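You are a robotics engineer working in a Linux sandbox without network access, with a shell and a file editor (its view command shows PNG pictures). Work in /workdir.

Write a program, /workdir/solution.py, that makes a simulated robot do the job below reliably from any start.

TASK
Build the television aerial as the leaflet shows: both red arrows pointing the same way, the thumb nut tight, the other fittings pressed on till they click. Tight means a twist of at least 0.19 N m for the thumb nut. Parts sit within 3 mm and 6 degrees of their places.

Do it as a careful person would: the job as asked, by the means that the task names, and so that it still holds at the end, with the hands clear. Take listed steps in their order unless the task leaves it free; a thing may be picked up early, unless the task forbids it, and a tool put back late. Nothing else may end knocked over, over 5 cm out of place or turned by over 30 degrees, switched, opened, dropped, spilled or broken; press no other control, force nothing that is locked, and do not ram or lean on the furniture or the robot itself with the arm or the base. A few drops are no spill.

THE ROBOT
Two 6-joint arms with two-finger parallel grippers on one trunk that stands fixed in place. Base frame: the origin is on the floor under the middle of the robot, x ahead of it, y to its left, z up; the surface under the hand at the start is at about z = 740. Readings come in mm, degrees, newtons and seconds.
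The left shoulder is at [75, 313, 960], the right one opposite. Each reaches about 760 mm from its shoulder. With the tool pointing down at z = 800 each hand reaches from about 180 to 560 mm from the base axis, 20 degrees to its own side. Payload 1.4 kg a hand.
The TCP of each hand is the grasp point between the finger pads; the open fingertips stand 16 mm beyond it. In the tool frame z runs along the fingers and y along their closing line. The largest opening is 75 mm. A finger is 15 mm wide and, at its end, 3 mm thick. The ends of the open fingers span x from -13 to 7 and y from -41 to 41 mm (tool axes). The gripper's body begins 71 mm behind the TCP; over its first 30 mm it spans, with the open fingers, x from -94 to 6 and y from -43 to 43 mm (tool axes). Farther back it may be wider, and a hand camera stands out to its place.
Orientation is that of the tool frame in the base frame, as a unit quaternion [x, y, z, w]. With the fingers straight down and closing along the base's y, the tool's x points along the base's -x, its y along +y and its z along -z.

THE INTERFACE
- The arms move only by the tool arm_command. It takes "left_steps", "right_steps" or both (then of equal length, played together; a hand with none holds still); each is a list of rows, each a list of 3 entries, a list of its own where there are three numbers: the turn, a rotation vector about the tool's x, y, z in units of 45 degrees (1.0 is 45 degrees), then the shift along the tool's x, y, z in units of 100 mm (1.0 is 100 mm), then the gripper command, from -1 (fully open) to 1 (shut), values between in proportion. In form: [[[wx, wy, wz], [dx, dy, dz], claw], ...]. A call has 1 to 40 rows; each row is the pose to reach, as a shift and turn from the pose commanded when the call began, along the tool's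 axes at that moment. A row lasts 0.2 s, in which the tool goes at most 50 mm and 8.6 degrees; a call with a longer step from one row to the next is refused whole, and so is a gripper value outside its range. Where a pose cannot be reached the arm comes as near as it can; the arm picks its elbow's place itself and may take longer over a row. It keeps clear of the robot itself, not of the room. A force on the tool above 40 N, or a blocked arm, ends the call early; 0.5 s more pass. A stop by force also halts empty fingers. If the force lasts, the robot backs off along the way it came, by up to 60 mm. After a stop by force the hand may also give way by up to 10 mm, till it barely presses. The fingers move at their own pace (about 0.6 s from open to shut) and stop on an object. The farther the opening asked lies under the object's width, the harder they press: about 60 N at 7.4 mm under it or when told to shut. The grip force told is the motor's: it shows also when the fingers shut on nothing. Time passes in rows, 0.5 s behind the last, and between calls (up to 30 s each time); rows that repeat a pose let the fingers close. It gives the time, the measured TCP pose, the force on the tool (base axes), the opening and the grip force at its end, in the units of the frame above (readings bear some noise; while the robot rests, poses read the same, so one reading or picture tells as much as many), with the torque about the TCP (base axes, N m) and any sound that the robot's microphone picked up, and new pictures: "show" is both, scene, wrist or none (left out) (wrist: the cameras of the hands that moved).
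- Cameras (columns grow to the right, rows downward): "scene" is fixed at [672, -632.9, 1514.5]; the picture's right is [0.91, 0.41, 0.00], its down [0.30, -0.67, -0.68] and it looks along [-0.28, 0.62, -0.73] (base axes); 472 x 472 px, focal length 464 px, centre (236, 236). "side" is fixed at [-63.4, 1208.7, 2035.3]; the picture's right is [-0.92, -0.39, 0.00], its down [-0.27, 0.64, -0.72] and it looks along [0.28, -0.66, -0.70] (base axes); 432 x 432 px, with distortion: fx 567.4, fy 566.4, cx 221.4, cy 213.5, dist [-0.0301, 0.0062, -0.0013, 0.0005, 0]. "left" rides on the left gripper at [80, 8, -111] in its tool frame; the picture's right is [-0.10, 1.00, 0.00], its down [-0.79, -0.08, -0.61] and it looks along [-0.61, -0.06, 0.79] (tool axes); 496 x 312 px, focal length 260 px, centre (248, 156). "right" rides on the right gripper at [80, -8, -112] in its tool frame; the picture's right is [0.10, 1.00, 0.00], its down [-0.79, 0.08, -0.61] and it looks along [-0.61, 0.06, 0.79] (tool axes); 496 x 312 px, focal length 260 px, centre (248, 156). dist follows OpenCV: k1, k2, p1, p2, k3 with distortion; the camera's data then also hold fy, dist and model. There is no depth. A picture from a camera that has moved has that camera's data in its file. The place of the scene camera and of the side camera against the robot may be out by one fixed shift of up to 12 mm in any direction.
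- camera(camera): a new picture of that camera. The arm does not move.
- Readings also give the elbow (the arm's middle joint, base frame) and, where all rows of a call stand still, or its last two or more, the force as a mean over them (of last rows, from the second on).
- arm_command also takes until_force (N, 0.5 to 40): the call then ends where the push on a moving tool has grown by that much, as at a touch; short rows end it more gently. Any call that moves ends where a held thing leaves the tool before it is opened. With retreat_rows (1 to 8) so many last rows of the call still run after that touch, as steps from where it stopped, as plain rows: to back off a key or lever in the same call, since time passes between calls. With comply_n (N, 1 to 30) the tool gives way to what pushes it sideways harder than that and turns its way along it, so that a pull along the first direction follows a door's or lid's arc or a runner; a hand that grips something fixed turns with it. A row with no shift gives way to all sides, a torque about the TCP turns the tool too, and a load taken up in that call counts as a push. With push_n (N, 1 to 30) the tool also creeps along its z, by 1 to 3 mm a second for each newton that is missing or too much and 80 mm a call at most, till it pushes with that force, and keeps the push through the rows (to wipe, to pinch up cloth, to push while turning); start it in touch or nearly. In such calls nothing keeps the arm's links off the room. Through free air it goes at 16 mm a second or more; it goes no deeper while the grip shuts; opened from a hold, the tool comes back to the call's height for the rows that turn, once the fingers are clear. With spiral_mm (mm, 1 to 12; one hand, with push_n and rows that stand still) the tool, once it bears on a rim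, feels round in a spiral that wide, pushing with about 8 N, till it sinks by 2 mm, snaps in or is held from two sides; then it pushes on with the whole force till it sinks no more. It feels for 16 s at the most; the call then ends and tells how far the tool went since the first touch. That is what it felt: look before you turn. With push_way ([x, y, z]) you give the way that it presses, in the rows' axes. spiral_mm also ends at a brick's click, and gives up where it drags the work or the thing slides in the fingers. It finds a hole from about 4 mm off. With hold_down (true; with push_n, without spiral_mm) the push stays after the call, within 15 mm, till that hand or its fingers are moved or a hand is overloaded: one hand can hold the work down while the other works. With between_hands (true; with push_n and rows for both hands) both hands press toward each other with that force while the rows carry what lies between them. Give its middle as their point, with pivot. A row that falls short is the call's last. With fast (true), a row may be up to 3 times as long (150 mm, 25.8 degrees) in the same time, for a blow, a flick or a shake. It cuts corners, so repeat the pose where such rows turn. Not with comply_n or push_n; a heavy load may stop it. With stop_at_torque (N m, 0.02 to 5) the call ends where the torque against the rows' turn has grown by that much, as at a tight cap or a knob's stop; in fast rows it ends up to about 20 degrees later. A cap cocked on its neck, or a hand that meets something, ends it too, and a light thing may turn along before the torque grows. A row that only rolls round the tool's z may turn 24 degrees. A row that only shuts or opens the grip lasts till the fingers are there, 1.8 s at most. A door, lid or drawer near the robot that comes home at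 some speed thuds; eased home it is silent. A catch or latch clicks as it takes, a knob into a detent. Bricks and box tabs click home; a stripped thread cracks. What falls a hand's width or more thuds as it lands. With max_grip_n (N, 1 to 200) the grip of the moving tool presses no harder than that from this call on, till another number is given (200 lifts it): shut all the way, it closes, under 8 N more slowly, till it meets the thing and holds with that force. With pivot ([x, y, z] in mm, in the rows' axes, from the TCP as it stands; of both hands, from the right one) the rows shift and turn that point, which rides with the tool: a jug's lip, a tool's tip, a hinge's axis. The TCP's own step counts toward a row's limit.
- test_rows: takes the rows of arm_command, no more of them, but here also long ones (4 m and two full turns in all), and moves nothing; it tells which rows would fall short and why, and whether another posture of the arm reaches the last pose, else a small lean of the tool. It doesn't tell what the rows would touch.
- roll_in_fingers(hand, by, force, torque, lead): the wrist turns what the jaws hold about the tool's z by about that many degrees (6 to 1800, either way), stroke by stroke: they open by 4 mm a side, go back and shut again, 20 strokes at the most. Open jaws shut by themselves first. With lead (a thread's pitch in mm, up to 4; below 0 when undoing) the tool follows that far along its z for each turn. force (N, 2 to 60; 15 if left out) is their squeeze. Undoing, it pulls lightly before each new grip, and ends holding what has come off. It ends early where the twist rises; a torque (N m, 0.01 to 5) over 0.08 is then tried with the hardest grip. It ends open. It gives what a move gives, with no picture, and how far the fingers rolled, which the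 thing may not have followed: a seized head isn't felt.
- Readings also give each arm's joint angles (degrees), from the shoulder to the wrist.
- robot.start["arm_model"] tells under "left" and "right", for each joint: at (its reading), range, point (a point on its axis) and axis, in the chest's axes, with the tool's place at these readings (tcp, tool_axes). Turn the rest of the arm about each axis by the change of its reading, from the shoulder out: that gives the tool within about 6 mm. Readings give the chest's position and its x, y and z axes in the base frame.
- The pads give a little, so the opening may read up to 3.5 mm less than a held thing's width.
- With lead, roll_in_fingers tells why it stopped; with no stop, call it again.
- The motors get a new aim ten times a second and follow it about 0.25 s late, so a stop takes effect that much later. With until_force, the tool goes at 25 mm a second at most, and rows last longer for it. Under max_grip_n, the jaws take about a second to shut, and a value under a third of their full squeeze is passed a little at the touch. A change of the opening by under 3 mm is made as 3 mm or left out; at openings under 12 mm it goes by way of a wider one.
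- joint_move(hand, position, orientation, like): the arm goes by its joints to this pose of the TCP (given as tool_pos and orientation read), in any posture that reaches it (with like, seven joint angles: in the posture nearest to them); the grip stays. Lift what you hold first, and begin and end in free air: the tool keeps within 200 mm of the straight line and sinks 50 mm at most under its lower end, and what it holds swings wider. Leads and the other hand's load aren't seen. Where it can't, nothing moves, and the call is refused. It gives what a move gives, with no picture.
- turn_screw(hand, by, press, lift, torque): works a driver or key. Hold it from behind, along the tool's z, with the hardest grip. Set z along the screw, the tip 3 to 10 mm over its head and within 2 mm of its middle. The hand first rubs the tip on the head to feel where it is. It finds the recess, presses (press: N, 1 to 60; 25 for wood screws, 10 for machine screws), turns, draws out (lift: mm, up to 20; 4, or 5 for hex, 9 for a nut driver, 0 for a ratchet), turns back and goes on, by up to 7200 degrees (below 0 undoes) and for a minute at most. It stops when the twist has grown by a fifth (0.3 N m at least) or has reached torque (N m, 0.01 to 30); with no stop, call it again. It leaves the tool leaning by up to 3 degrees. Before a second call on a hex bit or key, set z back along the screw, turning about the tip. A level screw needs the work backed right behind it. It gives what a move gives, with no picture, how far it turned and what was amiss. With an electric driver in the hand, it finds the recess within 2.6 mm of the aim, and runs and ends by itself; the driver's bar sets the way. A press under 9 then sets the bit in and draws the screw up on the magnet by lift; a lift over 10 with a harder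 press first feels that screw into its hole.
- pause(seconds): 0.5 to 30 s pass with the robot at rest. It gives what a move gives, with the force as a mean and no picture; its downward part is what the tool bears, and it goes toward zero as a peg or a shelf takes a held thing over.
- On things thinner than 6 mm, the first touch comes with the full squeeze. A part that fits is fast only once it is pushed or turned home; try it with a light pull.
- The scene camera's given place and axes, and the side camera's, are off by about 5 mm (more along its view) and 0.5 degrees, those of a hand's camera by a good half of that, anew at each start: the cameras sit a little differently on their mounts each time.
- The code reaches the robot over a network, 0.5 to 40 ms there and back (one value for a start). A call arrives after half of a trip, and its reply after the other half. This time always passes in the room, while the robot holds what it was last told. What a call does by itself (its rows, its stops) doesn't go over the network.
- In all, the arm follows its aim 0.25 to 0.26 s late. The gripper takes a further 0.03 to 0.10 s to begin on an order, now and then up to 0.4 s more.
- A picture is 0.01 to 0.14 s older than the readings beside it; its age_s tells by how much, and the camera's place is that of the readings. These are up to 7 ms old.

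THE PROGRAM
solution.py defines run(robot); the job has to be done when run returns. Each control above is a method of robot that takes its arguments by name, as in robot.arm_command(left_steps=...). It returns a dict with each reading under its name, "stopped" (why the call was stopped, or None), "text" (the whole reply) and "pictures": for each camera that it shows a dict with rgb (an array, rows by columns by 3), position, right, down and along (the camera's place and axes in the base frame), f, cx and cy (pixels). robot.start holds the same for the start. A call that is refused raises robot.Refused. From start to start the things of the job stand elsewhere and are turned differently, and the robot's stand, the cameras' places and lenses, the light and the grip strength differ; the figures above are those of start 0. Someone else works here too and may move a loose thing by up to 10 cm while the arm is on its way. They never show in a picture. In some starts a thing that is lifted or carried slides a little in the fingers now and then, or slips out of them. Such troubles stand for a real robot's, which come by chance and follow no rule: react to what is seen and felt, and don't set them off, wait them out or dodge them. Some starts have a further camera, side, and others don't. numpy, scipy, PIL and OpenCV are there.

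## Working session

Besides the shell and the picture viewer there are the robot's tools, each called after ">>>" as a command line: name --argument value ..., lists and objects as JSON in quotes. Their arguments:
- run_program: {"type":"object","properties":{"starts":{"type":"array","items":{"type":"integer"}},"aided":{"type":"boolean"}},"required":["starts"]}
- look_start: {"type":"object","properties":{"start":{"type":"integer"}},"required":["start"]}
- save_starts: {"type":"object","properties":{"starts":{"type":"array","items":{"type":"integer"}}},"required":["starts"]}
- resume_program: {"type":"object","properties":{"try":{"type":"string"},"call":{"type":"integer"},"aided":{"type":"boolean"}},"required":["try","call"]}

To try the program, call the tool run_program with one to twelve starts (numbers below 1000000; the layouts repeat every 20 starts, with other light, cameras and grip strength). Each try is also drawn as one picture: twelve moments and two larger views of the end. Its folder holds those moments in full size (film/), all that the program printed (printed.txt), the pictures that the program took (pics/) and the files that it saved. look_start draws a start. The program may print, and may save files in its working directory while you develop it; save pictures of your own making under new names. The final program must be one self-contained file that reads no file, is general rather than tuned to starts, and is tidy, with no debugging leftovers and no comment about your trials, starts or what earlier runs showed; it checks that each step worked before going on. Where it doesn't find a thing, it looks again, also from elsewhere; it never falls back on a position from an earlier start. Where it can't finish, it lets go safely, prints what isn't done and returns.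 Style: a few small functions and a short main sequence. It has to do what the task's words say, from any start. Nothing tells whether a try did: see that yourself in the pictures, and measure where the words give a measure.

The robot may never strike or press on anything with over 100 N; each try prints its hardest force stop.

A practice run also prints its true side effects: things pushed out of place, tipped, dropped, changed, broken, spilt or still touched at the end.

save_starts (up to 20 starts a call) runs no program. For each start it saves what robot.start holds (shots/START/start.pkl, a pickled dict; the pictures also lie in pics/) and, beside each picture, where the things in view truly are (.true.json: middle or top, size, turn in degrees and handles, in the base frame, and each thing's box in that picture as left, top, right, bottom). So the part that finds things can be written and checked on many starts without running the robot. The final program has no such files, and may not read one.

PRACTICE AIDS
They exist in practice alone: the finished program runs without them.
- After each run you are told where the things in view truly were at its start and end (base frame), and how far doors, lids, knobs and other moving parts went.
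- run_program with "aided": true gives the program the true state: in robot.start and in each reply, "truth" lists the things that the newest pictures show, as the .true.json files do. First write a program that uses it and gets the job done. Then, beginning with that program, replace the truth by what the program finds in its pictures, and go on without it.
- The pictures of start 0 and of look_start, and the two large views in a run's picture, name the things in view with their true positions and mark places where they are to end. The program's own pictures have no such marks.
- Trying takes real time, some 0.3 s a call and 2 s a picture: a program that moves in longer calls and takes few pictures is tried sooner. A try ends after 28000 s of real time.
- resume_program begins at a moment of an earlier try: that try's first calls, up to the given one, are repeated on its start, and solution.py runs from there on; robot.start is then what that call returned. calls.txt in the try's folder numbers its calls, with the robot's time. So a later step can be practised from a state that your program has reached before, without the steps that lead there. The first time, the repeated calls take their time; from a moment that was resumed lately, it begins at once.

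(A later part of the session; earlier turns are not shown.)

```bash
cd /workdir; cat src/70_moves.py src/75_find.py src/77_search.py
```

```text
# ---------------------------------------------------------------- getting about

def lifted(arm, q, z):
    """A posture with the tool raised to a height, and drawn in as far as that needs."""
    G = arm.frames(q)[6]
    G[2, 3] = max(G[2, 3], z)
    inward = unit((shoulder(arm.hand) - G[:3, 3]) * [1, 1, 0])
    Q = arm.solve(np.array([shift(inward * d) @ G for d in range(0, 200, 10)]))
    return np.clip(Q[np.argmax((Q[:, 2] > 35) & (Q[:, 3] < 95))], LOW + 3 + arm.errors[1], HIGH - 3 + arm.errors[1])


def rest(hand):
    return inverse(hand, pointing((270, 420 * SIDE[hand], 1000), 25 * SIDE[hand], 10))


def route(world, arm, goal):
    """Postures that lead to the goal posture with room to spare."""
    boxes, hand, start = world.obstacles(arm, now=True), world.hand(arm), arm.q
    ends = [world.room(arm, q, hand, boxes) for q in (start, goal)]

    def margin(path, enough):
        steps = [np.linspace(a, b, int(norm((b - a) * [8, 8, 6, 4, 3, 3]) / 14) + 2)[1:] for a, b in zip(path, path[1:])]
        postures, worst = np.concatenate(steps), FAR
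        for k in np.random.default_rng(0).permutation(len(postures)):
            need = min(24, ends[0] - 1 + 1.5 * k, ends[1] - 1 + 1.5 * (len(postures) - 1 - k))
            room = world.room(arm, postures[k], hand, boxes)
            worst = min(worst, room - need, 100 * (room - min(*ends, 6) + 1.5))
            if worst < enough:
                break
        return worst

    heights = [forward(arm.hand, q)[2, 3] for q in (start, goal)]
    paths = [[start, goal]]
    for z in sorted([min(heights) + 30, *(max(heights) + np.array([0, 35, 70, 110, 160, 220]))]):
        up, down = lifted(arm, start, z), lifted(arm, goal, z)
        paths += [[start, up, goal], [start, down, goal], [start, up, down, goal]]
    paths += [[start, path[1], rest(arm.hand), path[2], goal] for path in paths[3::3]]
    best, chosen = -25, None
    for path in paths:
        value = margin(path, best)
        if value > best:
            best, chosen = value, path
        if best >= 0:
            break
    if chosen is None:
        raise Trouble('no free way for the %s arm' % arm.hand)
    return [q for k, q in enumerate(chosen) if k == 0 or np.abs(q - chosen[k - 1]).max() > .3 or k == len(chosen) - 1]


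def travel(world, arm, goal, **options):
    """Takes an arm through free air to a posture or a tool pose, with the other arm out of the way."""
    for other in world.arms:
        if other is not arm and np.abs(other.q - rest(other.hand)).max() > 12:
            other.sweep(route(world, other, rest(other.hand)))
    q = arm.solve(goal) if goal.ndim == 2 else goal
    if not arm.sweep(route(world, arm, q), **options):
        raise Trouble('the %s arm was stopped on its way' % arm.hand)


def effort(arm, Q):
    return norm((Q - arm.q) * [1, 1, .7, .5, .5, .4])


def viewpoint(world, arm, point, distance, unlike, facing, room):
    """A posture whose camera has a clear view of a point: from another direction than those
    in `unlike`, and as much along the line `facing` as may be. Gives its price too."""
    sight = unit(np.array([-.33, 0, .94]))
    poses = np.array([pointing((0, 0, 0), yaw, pitch) for yaw in range(-180, 180, 15) for pitch in (-20, -5, 10, 25, 40)])
    spans = np.repeat([1, 1.2, 1.5, 2], len(poses))
    poses = np.tile(poses, (4, 1, 1))
    ways = poses[:, :3, :3] @ sight
    poses[:, :3, 3] = point - ways * distance * spans[:, None] - poses[:, :3, :3] @ arm.mount[:3, 3]
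    Q = arm.solve(poses)
    cost = effort(arm, Q) + 200 * spans + 40 * np.abs(ways[:, 2] + .88) - 300 * np.minimum(np.abs(ways @ facing), .6)
    for other in unlike:
        cost += 200 * np.exp(-(norm(ways - other) / .45) ** 2)
    boxes, hand = world.obstacles(arm), world.hand(arm)
    tall = [(BEAM, np.eye(4))] + [(p.shape, inv(world.where(p))) for p in world.known()
                                  if arm not in p.lineage() and norm(world.where(p)[:2, 3] - point[:2]) > 20]
    for k in np.argsort(cost):
        eye = apply(poses[k], arm.mount[:3, 3])
        if arm.leeway(Q[k]) > 7 and world.room(arm, Q[k], hand, boxes) > room and not any(
                hidden(S.solids, apply(M, eye), apply(M, [point - 30 * ways[k]]), 10)[0] for S, M in tall):
            return cost[k] + norm(point - shoulder(arm.hand)) / 2, arm, Q[k], ways[k]
    return np.inf, arm, None, None


def look_at(world, point, distance, unlike, arms=None, facing=0 * Z, room=20):
    """Takes a picture of a point, if it can be seen; its direction is added to the list `unlike`."""
    _, arm, q, way = min((viewpoint(world, arm, point, distance, unlike, facing, room) for arm in arms or world.arms),
                         key=lambda option: option[0])
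    if q is None:
        return None
    travel(world, arm, q, show=True)
    unlike.append(way)
    return picture(world, arm)


def picture(world, arm):
    """The newest picture of a hand's camera, tied to the big things in it."""
    view = world.picture(arm)
    for part in world.known():
        if part.seat is None:
            world.track(view, part, .58)
    return view


# ---------------------------------------------------------------- finding things

CELL = 4.0
FOUND = .52


def grid(low, high):
    return np.stack(np.meshgrid(*(np.arange(a, b, CELL) for a, b in zip(low[:2], high[:2])), [0], indexing='ij'), -1)[:, :, 0]


def overhead(views, images, points):
    """The pictures, or maps made of them, read off at a grid of points."""
    total = weight = 0
    for view, image in zip(views, images):
        Q = apply(inv(view.camera), points)
        uv = view.pixels(Q).astype('f4')
        w = (cv2.remap(view.free, uv, None, cv2.INTER_NEAREST) * (300 / norm(Q)) ** 3)[..., None]
        total, weight = total + w * cv2.remap(image, uv, None, cv2.INTER_LINEAR).reshape(*uv.shape[:2], -1), weight + w
    return (total / (weight + .03)).astype('f4')


def footprint(half, yaw):
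    """A filter that weighs the inside of a turned rectangle against a band round it."""
    band = 8 + .4 * min(min(half), 30)
    span = np.arange(-np.ceil((norm(half) + band + 4) / CELL), np.ceil((norm(half) + band + 4) / CELL) + 1) * CELL
    points = np.stack(np.meshgrid(span, span, indexing='ij'), -1) @ turn(Z, yaw)[:2, :2]
    beyond = (np.abs(points) - half).max(-1)
    inside, outside = np.clip(-beyond / CELL, 0, 1), (beyond > 4) & (beyond < 4 + band)
    return inside / inside.sum() - .8 * outside / outside.sum()


def yaws_of(part, rest, fine):
    """The turns about the upright that make a resting part look different, in steps of `fine` mm at its ends."""
    upright = abs(rest[2, 2]) > .9
    period = 360 / len(part.turns) if upright else 360
    count = period / np.degrees(fine / norm(apply(rest, part.shape.boxes)[..., :2]).max())
    return np.linspace(0, period, 1 if period < 20 else int(np.clip(count, period / 20, period / 3)), endpoint=False)


def patches(world, part, views, area, rests):
    """Places in an area where the pictures have a part's colour and size, the likeliest first.
    Gives each with the resting poses that suit it."""
    size = norm(part.body - part.middle)[0]
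    points = grid(area[0] - size - 20, area[1] + size + 20)
    points[..., 2] = world.ground(points)
    for view in views:
        view.free = world.recall(view).uncovered()
    colours = [likeness(cv2.GaussianBlur(view.image, (0, 0), .8) / view.arm.white, part.colours) for view in views]
    pale = part.colours[0][2] > 1.5
    busy = overhead(views, [view.corners() for view in views], points + 6 * Z)[..., 0] if pale else None
    poses, scores = [], []
    for rest in rests:
        corners = apply(rest, part.body)
        low, high = corners.min(0), corners.max(0)
        levels = np.linspace(low[2], high[2], 2 * int((high - low)[2] / 30) + 3)[1::2]
        solid = np.min([overhead(views, colours, points + z * Z) for z in levels], 0)[..., 0]
        for yaw in yaws_of(part, rest, 14):
            score = cv2.filter2D(solid, -1, footprint(high[:2], yaw), borderType=cv2.BORDER_CONSTANT)
            poses.append((rest, yaw))
            scores.append((score + .12 * solid) * busy if pale else score)
    scores = np.array(scores) * ((points[..., :2] > area[0]) & (points[..., :2] < area[1])).all(-1)
    best = scores.max(0)
    peaks = np.argwhere((best == cv2.dilate(best, np.ones((9, 9)))) & (best > .3 * best.max()))
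    for i, j in sorted(peaks, key=lambda k: -best[tuple(k)])[:8 if size < 60 else 2]:
        near = scores[:, max(i - 1, 0):i + 2, max(j - 1, 0):j + 2].max((1, 2))
        yield points[i, j], [pose for pose, score in zip(poses, near) if score > .85 * best[i, j] or size < 60]


def seeing(views, part, pose):
    """The views that show a part in some pose, the best first."""
    def merit(view):
        return len(view.outline(part.shape, inv(view.camera) @ pose)[0])
    merits = [merit(view) for view in views]
    return [views[k] for k in np.argsort(merits)[::-1] if merits[k] > max(12, .5 * max(merits))]


def laid(world, part, view, C, rest):
    """A pose that was seen by a camera, moved along the line of sight till the part rests."""
    pose = view.camera @ C
    middle, eye = apply(pose, part.middle), view.camera[:3, 3]
    height = world.ground(middle) + apply(rest, part.middle)[2]
    middle = eye + (middle - eye) * (height - eye[2]) / (middle[2] - eye[2])
    return shift(*middle[:2], world.ground(middle)) @ turn(Z, yaw_of(pose @ inv(rest))) @ rest


def guesses(world, part, view, place, poses):
    """The resting poses near a place whose outlines match a picture best."""
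    back, radius = inv(view.camera), 14 * view.f / norm(place - view.camera[:3, 3])
    reach = norm(part.shape.boxes - part.middle).max()

    def tried(rest, yaw):
        return (*view.slide(part.shape, back @ shift(place) @ turn(Z, yaw) @ rest, radius), rest, yaw)

    found = []
    for rest in part.rests:
        coarse = sorted((tried(r, yaw) for r, yaw in poses if r is rest), key=lambda t: -t[0])
        for first in [t for k, t in enumerate(coarse[:4]) if all(abs((t[3] - u[3] + 180) % 360 - 180) > 45 for u in coarse[:k])]:
            steps = np.degrees(np.array([-7, -3.5, 3.5, 7]) / reach) * (len(coarse) > 1 or reach > 60)
            found.append(max([first] + [tried(rest, first[3] + step) for step in steps if step], key=lambda t: t[0]))
    return [(score, laid(world, part, view, C, rest)) for score, C, rest, _ in found]


def doubt(part, pose, level, height, tilt, yaw):
    """The covariance of a part's pose from deviations of its middle and of its turn, in the room's axes."""
    return spread(level, level, height, tilt, tilt, yaw, about=shift(part.middle) @ frame(pose[:3, :3].T))


def hue_match(world, part, views):
    """How far the pictures have the part's colour where it is thought to be, and red where its arrow is."""
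    inner = part.middle + .5 * (part.body - part.middle)
    shares = []
    for points, colours in ((inner, part.colours), ([part.arrow] if part.arrow else [], [PAINT['red']])):
        seen = []
        for view in views if len(points) else ():
            C = inv(world.refresh(view).camera) @ world.where(part)
            ok = view.in_sight(part.shape if points is not inner else Shape(), C, np.array(points), part.shape)
            seen += list(likeness(view.colours(view.pixels(apply(C, points))[None])[0] / view.arm.white, colours)[ok])
        shares.append(min(1, np.mean(seen) / .4) if seen else .7 if len(points) else 1)
    return .6 + .4 * min(shares)


class Fit:
    """A part fitted to pictures from a first pose, with the state of the world that follows from it."""

    def __init__(self, world, part, views, pose, sigmas):
        before = world.snapshot()
        world.put(part, pose, doubt(part, pose, *sigmas))
        quality, n = np.array([world.track(view, part, .4) for view in views]).T
        self.quality = quality @ n / (n.sum() + 1e-6) * hue_match(world, part, views)
        self.odds = sum(world.right_way_round(view, part) for view in views)
        self.merit = (self.quality - .35) * n.sum() ** .4 * (1 + .05 * pose[2, 2] - .01 * sigmas[2]) * 1.2 ** min(0, self.odds)
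        self.views, self.sigmas, self.pose, self.after = views, sigmas, part.pose, world.snapshot()
        world.go_back(before)


def leaning(part, pose):
    """Poses like a flat one in which a part is propped up on one side."""
    middle = apply(pose, part.middle)
    level = [axis for axis in pose[:3, :3].T if abs(axis[2]) < .5]
    for axis, angle in itertools.product(level, (-22, 22)):
        M = turn(axis, angle) @ shift(-middle) @ pose
        lowest = apply(M, part.shape.boxes)[..., 2].min()
        if -lowest < middle[2] - apply(pose, part.body)[:, 2].min() + 8:
            yield shift(middle + 1.5 * Z) @ M


def flat(part, pose):
    """Whether a pose is within a few degrees of one in which a part rests."""
    return np.abs((pose @ part.turns)[:, 2, :3]).max() > .986


def twins(part, pose):
    """Poses in which a part looks much the same, but for its arrow or its hole."""
    axes = [Z] if part.arrow else [Y] if part.tip or part.name == 'lid' else []
    return [part.flipped(pose, axis) for axis in axes]


def find(world, part, views, area, rests=None, level=4, first=(), least=FOUND):
    """Searches an area, given by two corners, for a part in some pictures, trying the poses `first` too.
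    Books the best fit and gives it, if it is good."""
    def ranked(more):
        return sorted(fits + more, key=lambda fit: -fit.merit * (fit.quality > least))

    world.forget(part)
    found, fits = [], []
    for place, poses in patches(world, part, views, np.array(area), rests or part.rests):
        for view in seeing(views, part, shift(place) @ turn(Z, poses[0][1]) @ poses[0][0])[:1]:
            found += guesses(world, part, view, place, poses)
    found.sort(key=lambda f: -f[0])
    for pose in [*first] + [pose for score, pose in found[:8] if score > .55 * found[0][0]]:
        shown = views if len(views) < 4 else seeing(views, part, pose)[:3]
        if shown:
            fits = ranked([Fit(world, part, shown, pose, (level, .25, .3, 3))])
    if not fits:
        return None
    if part.tip and fits[0].quality < .85:
        propped = [Fit(world, part, fit.views, pose, (level, 3, 10, 6)) for fit in fits[:3] for pose in leaning(part, fit.pose)]
        fits = ranked([fit for fit in propped if not flat(part, fit.pose)])
    best = fits[0]
    fits = ranked([Fit(world, part, best.views, pose, best.sigmas) for pose in twins(part, best.pose)])
    best = fits[0]
    rivals = [fit.merit for fit in fits if min(apart(best.pose @ M, fit.pose)[1] for M in part.turns) > 45]
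    best.lead = best.merit / max(rivals + [.01])
    if best.quality < least:
        return None
    world.go_back(best.after)
    return best


# ---------------------------------------------------------------- looking round

SURVEY = ((250, 450, -18), (250, 280, -18), (255, 100, -18), (390, 100, 0), (410, 280, 0), (410, 450, 0))
BOARDS = {'fittings board': -1, 'rod board': 1}


def extent(world, parts, margin=0):
    corners = world.boxes(parts).reshape(-1, 3)[:, :2]
    return np.array([corners.min(0) - margin, corners.max(0) + margin])


def overview(world):
    """Pictures of the whole table from above."""
    views = []
    for arm in world.arms:
        world.find_mount(world.picture(arm))
    for arm in world.arms:
        for x, y, pitch in SURVEY:
            travel(world, arm, pointing((x, y * SIDE[arm.hand], 950), 0, pitch), show=True)
            views.append(world.picture(arm))
            world.find_mount(views[-1])
        arm.white = np.median([view.white() for view in views if view.arm is arm], 0)
    return views


def find_boards(world, views):
    """Finds the two boards, which also tell how the arms are out of true."""
    for name, side in BOARDS.items():
        board, own = world.parts[name], [view for view in views if SIDE[view.arm.hand] == side]
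        area = np.sort([(250, 100 * side), (650, 560 * side)], 0)
        if not any(find(world, board, some, area, level=15) for some in [own] + [[view] for view in own]):
            raise Trouble('the %s was not found' % name)
        for view in own:
            world.track(view, board)


def mark_out(world):
    """Notes the part of the table that is sure to be there, and fences off the leaflet behind it."""
    right, left = (extent(world, [world.parts[name]]) for name in BOARDS)
    world.area = extent(world, [world.parts[name] for name in BOARDS])
    far = world.area[1, 0]
    world.fence = np.array([cuboid((far + back, right[1, 1] - 35, TABLE), (1100, left[0, 1] + 30, TABLE + top))
                            for back, top in ((35, 45), (55, 100), (80, 170), (110, 400))]
                           + [cuboid((far + 170, -900, TABLE), (1100, 900, 1100))])


def survey(world):
    """Gets a first idea of where everything is."""
    views = overview(world)
    find_boards(world, views)
    mark_out(world)
    fittings, rods, foot = (world.parts[name] for name in (*BOARDS, 'foot'))
    if not find(world, foot, views, ((200, -250), (700, 300)), level=20):
        locate(world, foot)
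    for view in views:
        for part in (fittings, rods, foot):
            world.track(view, part)
    for part in world.parts.values():
        if part.seat is not None:
            area = (extent(world, [fittings, rods], 30) if part.name == 'boom' else
                    extent(world, [rods], 100) if part.name in ROD_LENGTHS else extent(world, [fittings], 60))
            part.last = np.r_[area.mean(0), BOARD]
            find(world, part, views, area, None if part.tip else part.rests[:1], least=.45,
                 first=[] if part.home is None else [fittings.pose @ part.home])
    for name in ('reflector', 'mast', 'dipole', 'boom'):
        if world.parts[name].pose is None:
            locate(world, world.parts[name])


def examine(world, part):
    """Looks closely at a part where it is thought to be, from several sides if it isn't plain how it lies."""
    place, size = world.middle(part), norm(part.body - part.middle)[0]
    views, ways, pose, fit = [], [], part.pose, None
    while len(views) < 3:
        end_on = bool(part.cues and views and abs(pose[2, 2]) < .9)
        view = look_at(world, place, 160 + .8 * size, ways, [views[0].arm] if views else None, pose[:3, 2] * end_on, 25)
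        if view is None:
            break
        views.append(view)
        fit = find(world, part, views, (place[:2] - 25, place[:2] + 25), first=[pose], least=.48)
        if fit:
            pose = fit.pose
            plain = pose[2, 2] > .995 or len(views) > 1 and (fit.odds > 1 or not part.cues)
            if fit.quality > .6 and fit.lead > 1.1 and plain:
                break
        elif len(views) > 1:
            break
    if not fit:
        world.forget(part)
    return bool(fit)


def locate(world, part):
    """Makes sure of where a part is. If it isn't where it was, looks round, farther and farther."""
    part.sought = True
    if part.pose is not None and examine(world, part):
        return
    last = np.array([430, 0, TABLE]) if part.last is None else part.last
    spots = np.array([last[:2] + (i * 130, j * 130) for i in range(-4, 5) for j in range(-9, 10)])
    spots = spots[(spots[:, 0] > 150) & (spots[:, 0] < 720) & (np.abs(spots[:, 1]) < 640)]
    ways = []
    for spot in sorted([last[:2], *spots], key=lambda spot: norm(spot - last[:2])):
        view = look_at(world, np.r_[spot, BOARD], 270, ways if norm(spot - last[:2]) < 1 else [], room=38)
        if view and find(world, part, [view], (spot - 135, spot + 135), least=.45) and examine(world, part):
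            return
    raise Trouble('the %s was not found' % part.name)
```

```bash
cd /workdir; cat src/80_plan.py src/82_hands.py
```

```text
# ---------------------------------------------------------------- planning a move

BACK_OFF = 45
LEG = 60
TIPS, REST_OF_HAND = [0, 3], [1, 2, 4, 5, 6, 7, 8, 9]


def strain(arm, G, pressing=False):
    """A price for tool poses that are slanted or near the joints' limits, or in which the wrist is too soft to press."""
    Q = arm.solve(G)
    spare, slant = arm.leeway(Q), np.degrees(np.arccos(np.clip(-G[..., 2, 2], -1, 1)))
    price = np.maximum(0, 22 - spare) * 1.5 + np.maximum(0, 60 - Q[..., 2]) / 2 + slant ** 2 / 150
    if pressing:
        azimuth, pitch = np.radians([Q[..., 0], Q[..., 1:4].sum(-1)])
        lever = norm(G[..., :2, :3] @ TCP[:3, 3] + 74 * np.stack([np.cos(azimuth), np.sin(azimuth)], -1) * np.sin(pitch)[..., None])
        price += np.minimum(np.maximum(0, lever - 70) ** 2 / 60, LEG + 30)
    return np.where(spare < 6, np.inf, price)


def fitting(world, arm, G, width, boxes, rise):
    """The price of the hand's want of room in a pose, and the opening that suits there."""
    Q = arm.solve(np.array([G, G @ shift(0, 0, -BACK_OFF), shift(0, 0, rise) @ G]))
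    if arm.leeway(Q).min() < 4:
        return np.inf, None
    options = [(np.inf, None)]
    for spare in (16, 11, 7):
        hand = hand_bodies(width, spare)
        tips = separation(apply(G, hand[TIPS]), boxes)
        sides = min(separation(apply(G @ shift(0, 0, -4), hand[TIPS]), boxes), tips + 4)
        room = min(world.room(arm, q, hand[REST_OF_HAND], boxes) for q in Q)
        if tips > -1.5 and sides > .5 and room > 2.5:
            options.append((5 * max(0, 4 - sides) + 2 * max(0, 14 - room) + 1.5 * (16 - spare), width + spare))
        if options[-1][0] < 7 or room < -4 or tips < -5:
            break
    return min(options, key=lambda option: option[0])


class Floor:
    """A map of how far each place of the table is from the things on it and from its bounds."""

    def __init__(self, world, boxes, margin=(0, 0)):
        self.low = world.area[0] - 40
        self.points = grid(self.low, world.area[1] + 120)
        inside = (self.points[..., :2] > world.area[0]) & (self.points[..., :2] < world.area[1] + margin)
        free = inside.all(-1).astype('u1')
        for box in boxes:
            cv2.fillConvexPoly(free, cv2.convexHull(np.rint((box[:, 1::-1] - self.low[::-1]) / CELL).astype('i4')), 0)
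        self.map = cv2.distanceTransform(free, cv2.DIST_L2, 5) * CELL - CELL / 2

    def room(self, points):
        k = np.clip(np.rint((points[..., :2] - self.low) / CELL).astype(int), 0, np.subtract(self.map.shape, 1))
        return self.map[k[..., 0], k[..., 1]]


def free_spots(world, part):
    """Places, well apart, where the table or a board is flat and free."""
    boxes = world.boxes([other for other in world.known() if other is not part])
    low = boxes[:, :, 2].max(1) < BOARD + 6
    floor = Floor(world, boxes[~low])
    floor.points[..., 2] = world.ground(floor.points)
    size = min(norm((part.body - part.middle)[0, :2]), 25) + 12
    rough = cv2.morphologyEx(floor.points[..., 2], cv2.MORPH_GRADIENT, np.ones((2 * int(size / CELL) + 1,) * 2)) > 1
    rough |= Floor(world, boxes[low & (boxes[:, :, 2].min(1) > TABLE + 4)]).map < size
    reach = np.min([np.abs(norm(floor.points[..., :2] - shoulder(hand)[:2]) - 330) for hand in SIDE], 0)
    score = np.minimum(floor.map, 70) - reach / 6 - norm(floor.points - world.middle(part)) / 20
    score[rough | (floor.map < size)] = -np.inf
    for _ in range(16):
        spot = floor.points[np.unravel_index(score.argmax(), score.shape)]
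        if score.max() > -np.inf:
            yield spot
        score[norm(floor.points - spot) < 55] = -np.inf


def waystations(world, part):
    """Poses in which a part may be set down to be taken anew."""
    rests = part.rests if abs(world.where(part)[2, 2]) < .9 or world.where(part)[2, 2] < 0 else part.rests[:1]
    return [shift(spot) @ turn(Z, yaw) @ rest for spot in free_spots(world, part) for rest in rests
            for yaw in range(0, 360 // len(part.turns) if abs(rest[2, 2]) > .9 else 360, 30)]


class Leg:
    """One move of a part: the arm, its grip, the openings at both ends and the pose that the part is left in."""

    def __init__(self, taking, arm, grip, width, openings, target, settled):
        self.taking, self.arm, self.grip, self.width, self.openings = taking, arm, grip, width, openings
        self.target, self.settled = target, settled


class Planner:
    """Finds the cheapest moves that take a part from the first of some poses to the second by way of the
    others, or aside to any of these. Prices are kept for taking and leaving, by pose, arm, turn of the part and grip.
    They hold the arm's strain at first; the room for the hand is added where it matters."""

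    def __init__(self, world, part, poses, aside=False):
        self.world, self.part = world, part
        self.goals = np.arange(len(poses)) > 1 if aside else np.arange(len(poses)) == 1
        self.boxes = [world.obstacles(arm, [part]) for arm in world.arms]
        own = as_boxes(part.shape.boxes)
        self.ways = [way for way in part.ways if separation(apply(way[0], hand_bodies(way[1], 7)[REST_OF_HAND]), own) > 1]
        self.grips = np.array([way[0] for way in self.ways])
        tips = np.array([0, part.tip, -part.tip] if part.tip else [0])
        self.options = np.array([M @ shift(part.middle) @ turn(Y, tip) @ shift(-part.middle) for tip in tips for M in part.turns])
        self.poses = np.array(poses)[:, None] @ self.options
        lowest = (self.poses[:, :, 2, :3] @ part.body.T).min(-1) + self.poses[:, :, 2, 3]
        self.poses[2:, len(part.turns):, 2, 3] += (lowest[:, :1] - lowest)[2:, len(part.turns):]
        G = self.poses[:, :, None] @ self.grips
        clear = (G[..., 2, :3] @ hand_bodies(30)[[2, 6, 9], :].reshape(-1, 3).T).min(-1) + G[..., 2, 3] > TABLE + 3
        prices = np.full((len(poses), len(world.arms)) + G.shape[1:3], np.inf)
        for k, arm in enumerate(world.arms):
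            prices[:, k][clear] = strain(arm, G[clear])
            prices[1, k] = strain(arm, G[1], part.force > 0)
        if part.name == 'nut':
            prices[1] += 500 / ((prices[1] < np.inf).sum(1, keepdims=True) + 1e-3)
        tipped = np.repeat(tips != 0, len(part.turns))[:, None]
        self.prices = np.array([np.where(tipped, np.inf, prices), prices + 15 * tipped])
        self.prices[1, 0] = self.prices[0, 1] = np.inf
        self.prices[1, 1, :, len(part.turns):] = np.inf
        self.openings, self.free = {}, {0, 1}
        for _, _, arm, _, way in part.failures:
            self.prices[0, 0, arm, :, way] += 25
        if part.holder in world.arms:
            self.prices[0, 0] = np.inf
            self.prices[part.leg.taking], self.openings[part.leg.taking] = 0, None

    def cheapest(self):
        """The cheapest moves by the prices as they stand, as indices of their takings and leavings."""
        take, leave = self.prices.min(3)
        take = take + [way[2] + LEG for way in self.ways]
        onward = [np.where(self.goals, 0, np.inf)]
        for _ in range(4):
            held = (leave + onward[-1][:, None, None]).min(0)
            onward.append(np.minimum(onward[0], (take + held).min((1, 2))))
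        pose, steps = 0, []
        while not self.goals[pose] and onward[-1][pose] < np.inf:
            onward.pop()
            ends = leave + onward[-1][:, None, None]
            arm, way = np.unravel_index((take[pose] + ends.min(0)).argmin(), take[pose].shape)
            for side, pose in enumerate((pose, ends[:, arm, way].argmin())):
                steps.append((side, pose, arm, self.prices[side, pose, arm, :, way].argmin(), way))
        return steps

    def check(self, step):
        side, pose, arm, option, way = step
        if pose not in self.free:
            self.free.add(pose)
            if separation(apply(shift(1.5 * Z) @ self.poses[pose, 0], self.part.shape.boxes), self.boxes[arm]) < 1:
                self.prices[:, pose] = np.inf
                return
        price, self.openings[step] = fitting(self.world, self.world.arms[arm], self.poses[pose, option] @ self.grips[way],
                                             self.ways[way][1], self.boxes[arm], 20 + self.part.depth * (pose < 2))
        self.prices[step] += price

    def solve(self):
        """The first of the cheapest moves and the price of them all."""
        for _ in range(2500):
            steps = self.cheapest()
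            if not steps:
                break
            open_steps = [step for step in steps if step not in self.openings]
            if open_steps:
                self.check(min(open_steps, key=lambda step: step[1]))
                continue
            (_, _, arm, turned, way), (_, pose, _, option, _) = steps[:2]
            back = inv(self.options[turned])
            return (Leg(steps[0], self.world.arms[arm], self.options[turned] @ self.grips[way], self.ways[way][1],
                        [self.openings[step] for step in steps[:2]], self.poses[pose, option] @ back,
                        None if pose == 1 else self.poses[pose, option % len(self.part.turns)] @ back),
                    sum(self.prices[step] + (self.ways[step[4]][2] + LEG) / 2 for step in steps))
        return None, np.inf


def plan(world, part):
    """The next move of a part on the way to its seat, if there is one, and the price of the whole way."""
    ends = [world.where(part), world.where(part.base) @ part.seat]
    leg, price = Planner(world, part, ends).solve()
    if price > 2 * LEG + 20 and part.holder is not part.base:
        return min((leg, price), Planner(world, part, ends + waystations(world, part)).solve(), key=lambda plan: plan[1])
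    return leg, price


# ---------------------------------------------------------------- taking and placing

def see(world, arm, *parts, least=.45):
    """Takes in the hand's newest picture, which has to show some parts where they are thought to be."""
    view = picture(world, arm)
    for part in parts:
        quality, n = world.track(view, part, least)
        if n and quality <= least:
            quality, n = world.track(view, part, least + .1, 3)
            if quality <= least + .1:
                raise Astray(part)
    return view


def grasp(world, arm, part, grip, width, opening):
    """Comes down on a part under the camera's eye and shuts the fingers on it."""
    planned = world.where(part)
    arm.set_opening(opening)
    travel(world, arm, planned @ grip @ shift(0, 0, -BACK_OFF), show=True)
    view = see(world, arm, *part.lineage()[::-1])
    if apart(planned, world.where(part))[0] > 15 or not part.holder and world.right_way_round(view, part) < -1.2:
        raise Astray(part)
    arm.line(world.where(part) @ grip @ shift(0, 0, -16), show=True)
    see(world, arm, *part.lineage()[::-1])
    arm.line(world.where(part) @ grip @ shift(0, 0, -10), 4)
    arm.line(world.where(part) @ grip, 3, free=False)
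    arm.open(0)
    if not -4.5 < arm.width - width < 2.5:
        arm.open(opening)
        arm.line(arm.tool @ shift(0, 0, -BACK_OFF), free=False)
        raise Trouble('the fingers have missed the %s' % part.name)


def take_hold(world, arm, part, grip):
    """Books a part as held, centred between the fingers and square to them."""
    pose = inv(arm.tool) @ world.where(part)
    seen = apply(pose @ grip, PAD)
    pose = shift(seen * [1, 0, 1]) @ aligning(pose[:3, :3] @ unit(grip[:3, 1] * (np.abs(grip[:3, 1]) > .15)), Y) @ shift(-seen) @ pose
    world.put(part, pose, spread(1, .3, 1, 1, 2.5, 1, about=inv(pose) @ shift(PAD)), arm)
    arm.load, arm.held = part, arm.width


def see_load(world, arm, *others):
    """Takes in a picture of the held part, which may have slid down in the fingers, and of other parts."""
    part = arm.load
    view, pad = see(world, arm, *others), inv(part.pose) @ shift(PAD)
    down = pad @ aligning(Z, unit(-arm.tool[2, :3] * [1, 0, 1]))
    world.loosen(part, spread(.15, .05, .15, .1, .3, .1, about=pad))
    before, results = world.snapshot(), []
    for favour, slid, swung in ((1.12, 0, 0), (1, 5, 0), (1, 5, 12), (1, 5, -12), (1, 5, 28), (1, 5, -28)):
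        world.loosen(part, spread(slid / 5, 0, slid, slid / 5, 2 * slid, slid / 5, about=down))
        part.pose = part.pose @ pad @ turn(Y, swung) @ inv(pad)
        results.append((favour * world.track(view, part, .4)[0], world.snapshot()))
        world.go_back(before)
        if len(results) > 1 and max(result[0] for result in results) > .7:
            break
    world.go_back(max(results, key=lambda result: result[0])[1])


def pick_up(world, part, leg, lift=True):
    arm = leg.arm
    grasp(world, arm, part, leg.grip, leg.width, leg.openings[0])
    take_hold(world, arm, part, leg.grip)
    if lift:
        arm.line(shift(0, 0, 10) @ arm.tool, 4, free=False)
        arm.line(shift(0, 0, 12 + part.depth) @ arm.tool, 10, show=True)
        see_load(world, arm)


def let_go(world, arm, opening, pose, covariance, holder=None):
    """Opens the fingers and draws the hand back."""
    part, arm.load = arm.load, None
    world.put(part, pose, covariance, holder)
    arm.open(opening)
    arm.line(arm.tool @ shift(0, 0, -BACK_OFF), 8, free=False, show=True)


def set_down(world, part, leg):
    """Leaves the held part on the table or a board."""
    arm = leg.arm
    travel(world, arm, shift(0, 0, 25) @ leg.target @ inv(part.pose), show=True)
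    see_load(world, arm)
    arm.line(shift(0, 0, 6) @ leg.target @ inv(part.pose), 6)
    arm.line(shift(0, 0, -1.5) @ leg.target @ inv(part.pose), 2, free=False)
    arm.bear(-1.5 * Z, PAD)
    let_go(world, arm, leg.openings[1], leg.settled, spread(2, 2, 1, 1, 1, 3))


def height(world, part):
    """How far a part stands over its seat."""
    return (inv(world.where(part.base) @ part.seat) @ world.where(part))[2, 3]


def carry_to(world, part, goal, pace, **options):
    """Moves a held part straight to a pose that is given in the frame of its base."""
    return part.holder.line(world.where(part.base) @ goal @ inv(part.pose), pace, **options)


def miss(world, part, goal):
    return gap(world.where(part.base) @ goal, world.where(part))


def settle(world, part, goal):
    """Brings a held part to a pose in free air, by the arm's readings."""
    for _ in range(4):
        part.holder.target = part.holder.q
        carry_to(world, part, goal, 2)
        if norm(miss(world, part, goal)[:2]) < .6:
            break


def hover(world, part, goal):
    """Brings a held part to a pose in free air, guided by pictures of it and its base."""
    for _ in range(3):
        carry_to(world, part, goal @ shift(2 * Z), 6, show=True)
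        see_load(world, part.holder, *part.base.lineage()[::-1])
        if norm(miss(world, part, goal @ shift(2 * Z)) * [1, 1, 1, 70, 70, 70]) < 4:
            break
    settle(world, part, goal)


def arrive(world, part, seat):
    """Carries the held part to over its seat. The boom would hide the mast, so it comes from the side."""
    arm, over = part.holder, part.depth + 3 + 14 * (part.name == 'boom')
    aside = -22 * SIDE[arm.hand] * np.sign((seat @ inv(part.pose))[1, 1]) * (part.name == 'boom')
    travel(world, arm, world.where(part.base) @ seat @ shift(0, aside, over + 19) @ inv(part.pose), show=True)
    see_load(world, arm, *part.base.lineage()[::-1])
    if aside:
        hover(world, part, seat @ shift(0, 0, over))
    hover(world, part, seat @ shift(0, 0, part.depth + 3))


def wipe(world, part, rim, way):
    """Tilts the held part so that an edge dips in, draws it along till that edge catches, and rights it."""
    tilt = turn(np.cross(Z, way), -6 if part.name in ('mast', 'lid') else 6)
    settle(world, part, rim @ shift(1.8 * way + 2.5 * Z) @ tilt)
    legs = ((5, 1.8, -4, tilt), (12, -6, -4, tilt), (6, -4, -5, np.eye(4)), (5, 0, -6.5, np.eye(4)))
    part.holder.glide(*[(rows, world.where(part.base) @ rim @ shift(along * way + up * Z) @ M @ inv(part.pose))
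                        for rows, along, up, M in legs], free=False)


def enter(world, part, seat, most):
    """Lowers the held part onto its seat and presses it home. Where it lands on the rim,
    that tells its true height, and it is wiped over the rim from one side after another."""
    arm, rim = part.holder, seat @ shift(0, 0, part.depth)
    arm.clicked = False
    carry_to(world, part, rim @ shift(-6 * Z), 1.2, free=False)
    for k in range(9):
        if height(world, part) < part.depth - 2:
            carry_to(world, part, seat @ shift(-2.5 * Z), 2, free=False)
            if press_home(part, most) or height(world, part) < 2 + part.depth / 4:
                return
        if k < 3 and abs(height(world, part) - part.depth) < 3:
            world.touch(part, height(world, part) - part.depth)
        world.loosen(world.parts['foot'], spread(.2, .2, 0, 0, 0, .2))
        arm.line(shift((part.depth + 4 - height(world, part)) * Z) @ arm.tool, 3, free=False)
        way, aside = apply(turn(Z, 45 + 90 * k + 45 * (k // 4)), [X, 1.5 * (k // 4) * Y])
        if k % 2:
            hover(world, part, rim @ shift(3 * Z))
        wipe(world, part, rim @ shift(aside), way)
    raise Trouble("the %s doesn't go in" % part.name)


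def press_home(part, most):
    """Presses harder and harder till the part clicks; a part without a catch is pressed lightly."""
    arm = part.holder
    for force in (8, 11, 13, 15, 17, 19, 22, 26) if part.force else (3, 5):
        if arm.clicked or force > most or not arm.bear(-force * Z, part.pose[:3, 3]):
            break
    arm.relax()
    return arm.clicked


def holds_fast(part):
    """Whether a held part stays where it is under a light pull."""
    arm, level = part.holder, part.holder.tool[2, 3]
    arm.bear(4.5 * Z, part.pose[:3, 3])
    fast = arm.tool[2, 3] < level + 3
    arm.relax()
    return fast


def confirm(world, part):
    """Whether a part is seen where it is thought to be, from the hand's present place or from another."""
    arm, ways = part.leg.arm, []
    view = picture(world, arm)
    while view is not None:
        if all(world.track(view, link, .45)[0] > .45 or link is not part for link in part.lineage()[::-1]):
            return True
        view = look_at(world, world.middle(part), 170, ways, [arm]) if len(ways) < 2 else None
    return False


def fit_on(world, part, leg, seated):
    """Puts the held part on its seat, lets go and looks whether it sits."""
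    arm = leg.arm
    seat = inv(world.where(part.base)) @ leg.target
    home = seated and part.force and (press_home(part, part.force) or holds_fast(part))
    if not home:
        arrive(world, part, seat)
        enter(world, part, seat, part.force if seated else 19)
        home = arm.clicked or not part.force
    world.loosen(world.parts['foot'], spread(.5, .5, 0, 0, 0, .3))
    let_go(world, arm, leg.openings[1], part.seat @ shift(0, 0, 0 if home else 2), spread(.4, .4, 1.5, .7, .7, 1), part.base)
    home = home or arm.clicked
    if not confirm(world, part):
        raise Astray(part)
    if not home or height(world, part) > 2.5:
        raise Trouble("the %s isn't home" % part.name)
```

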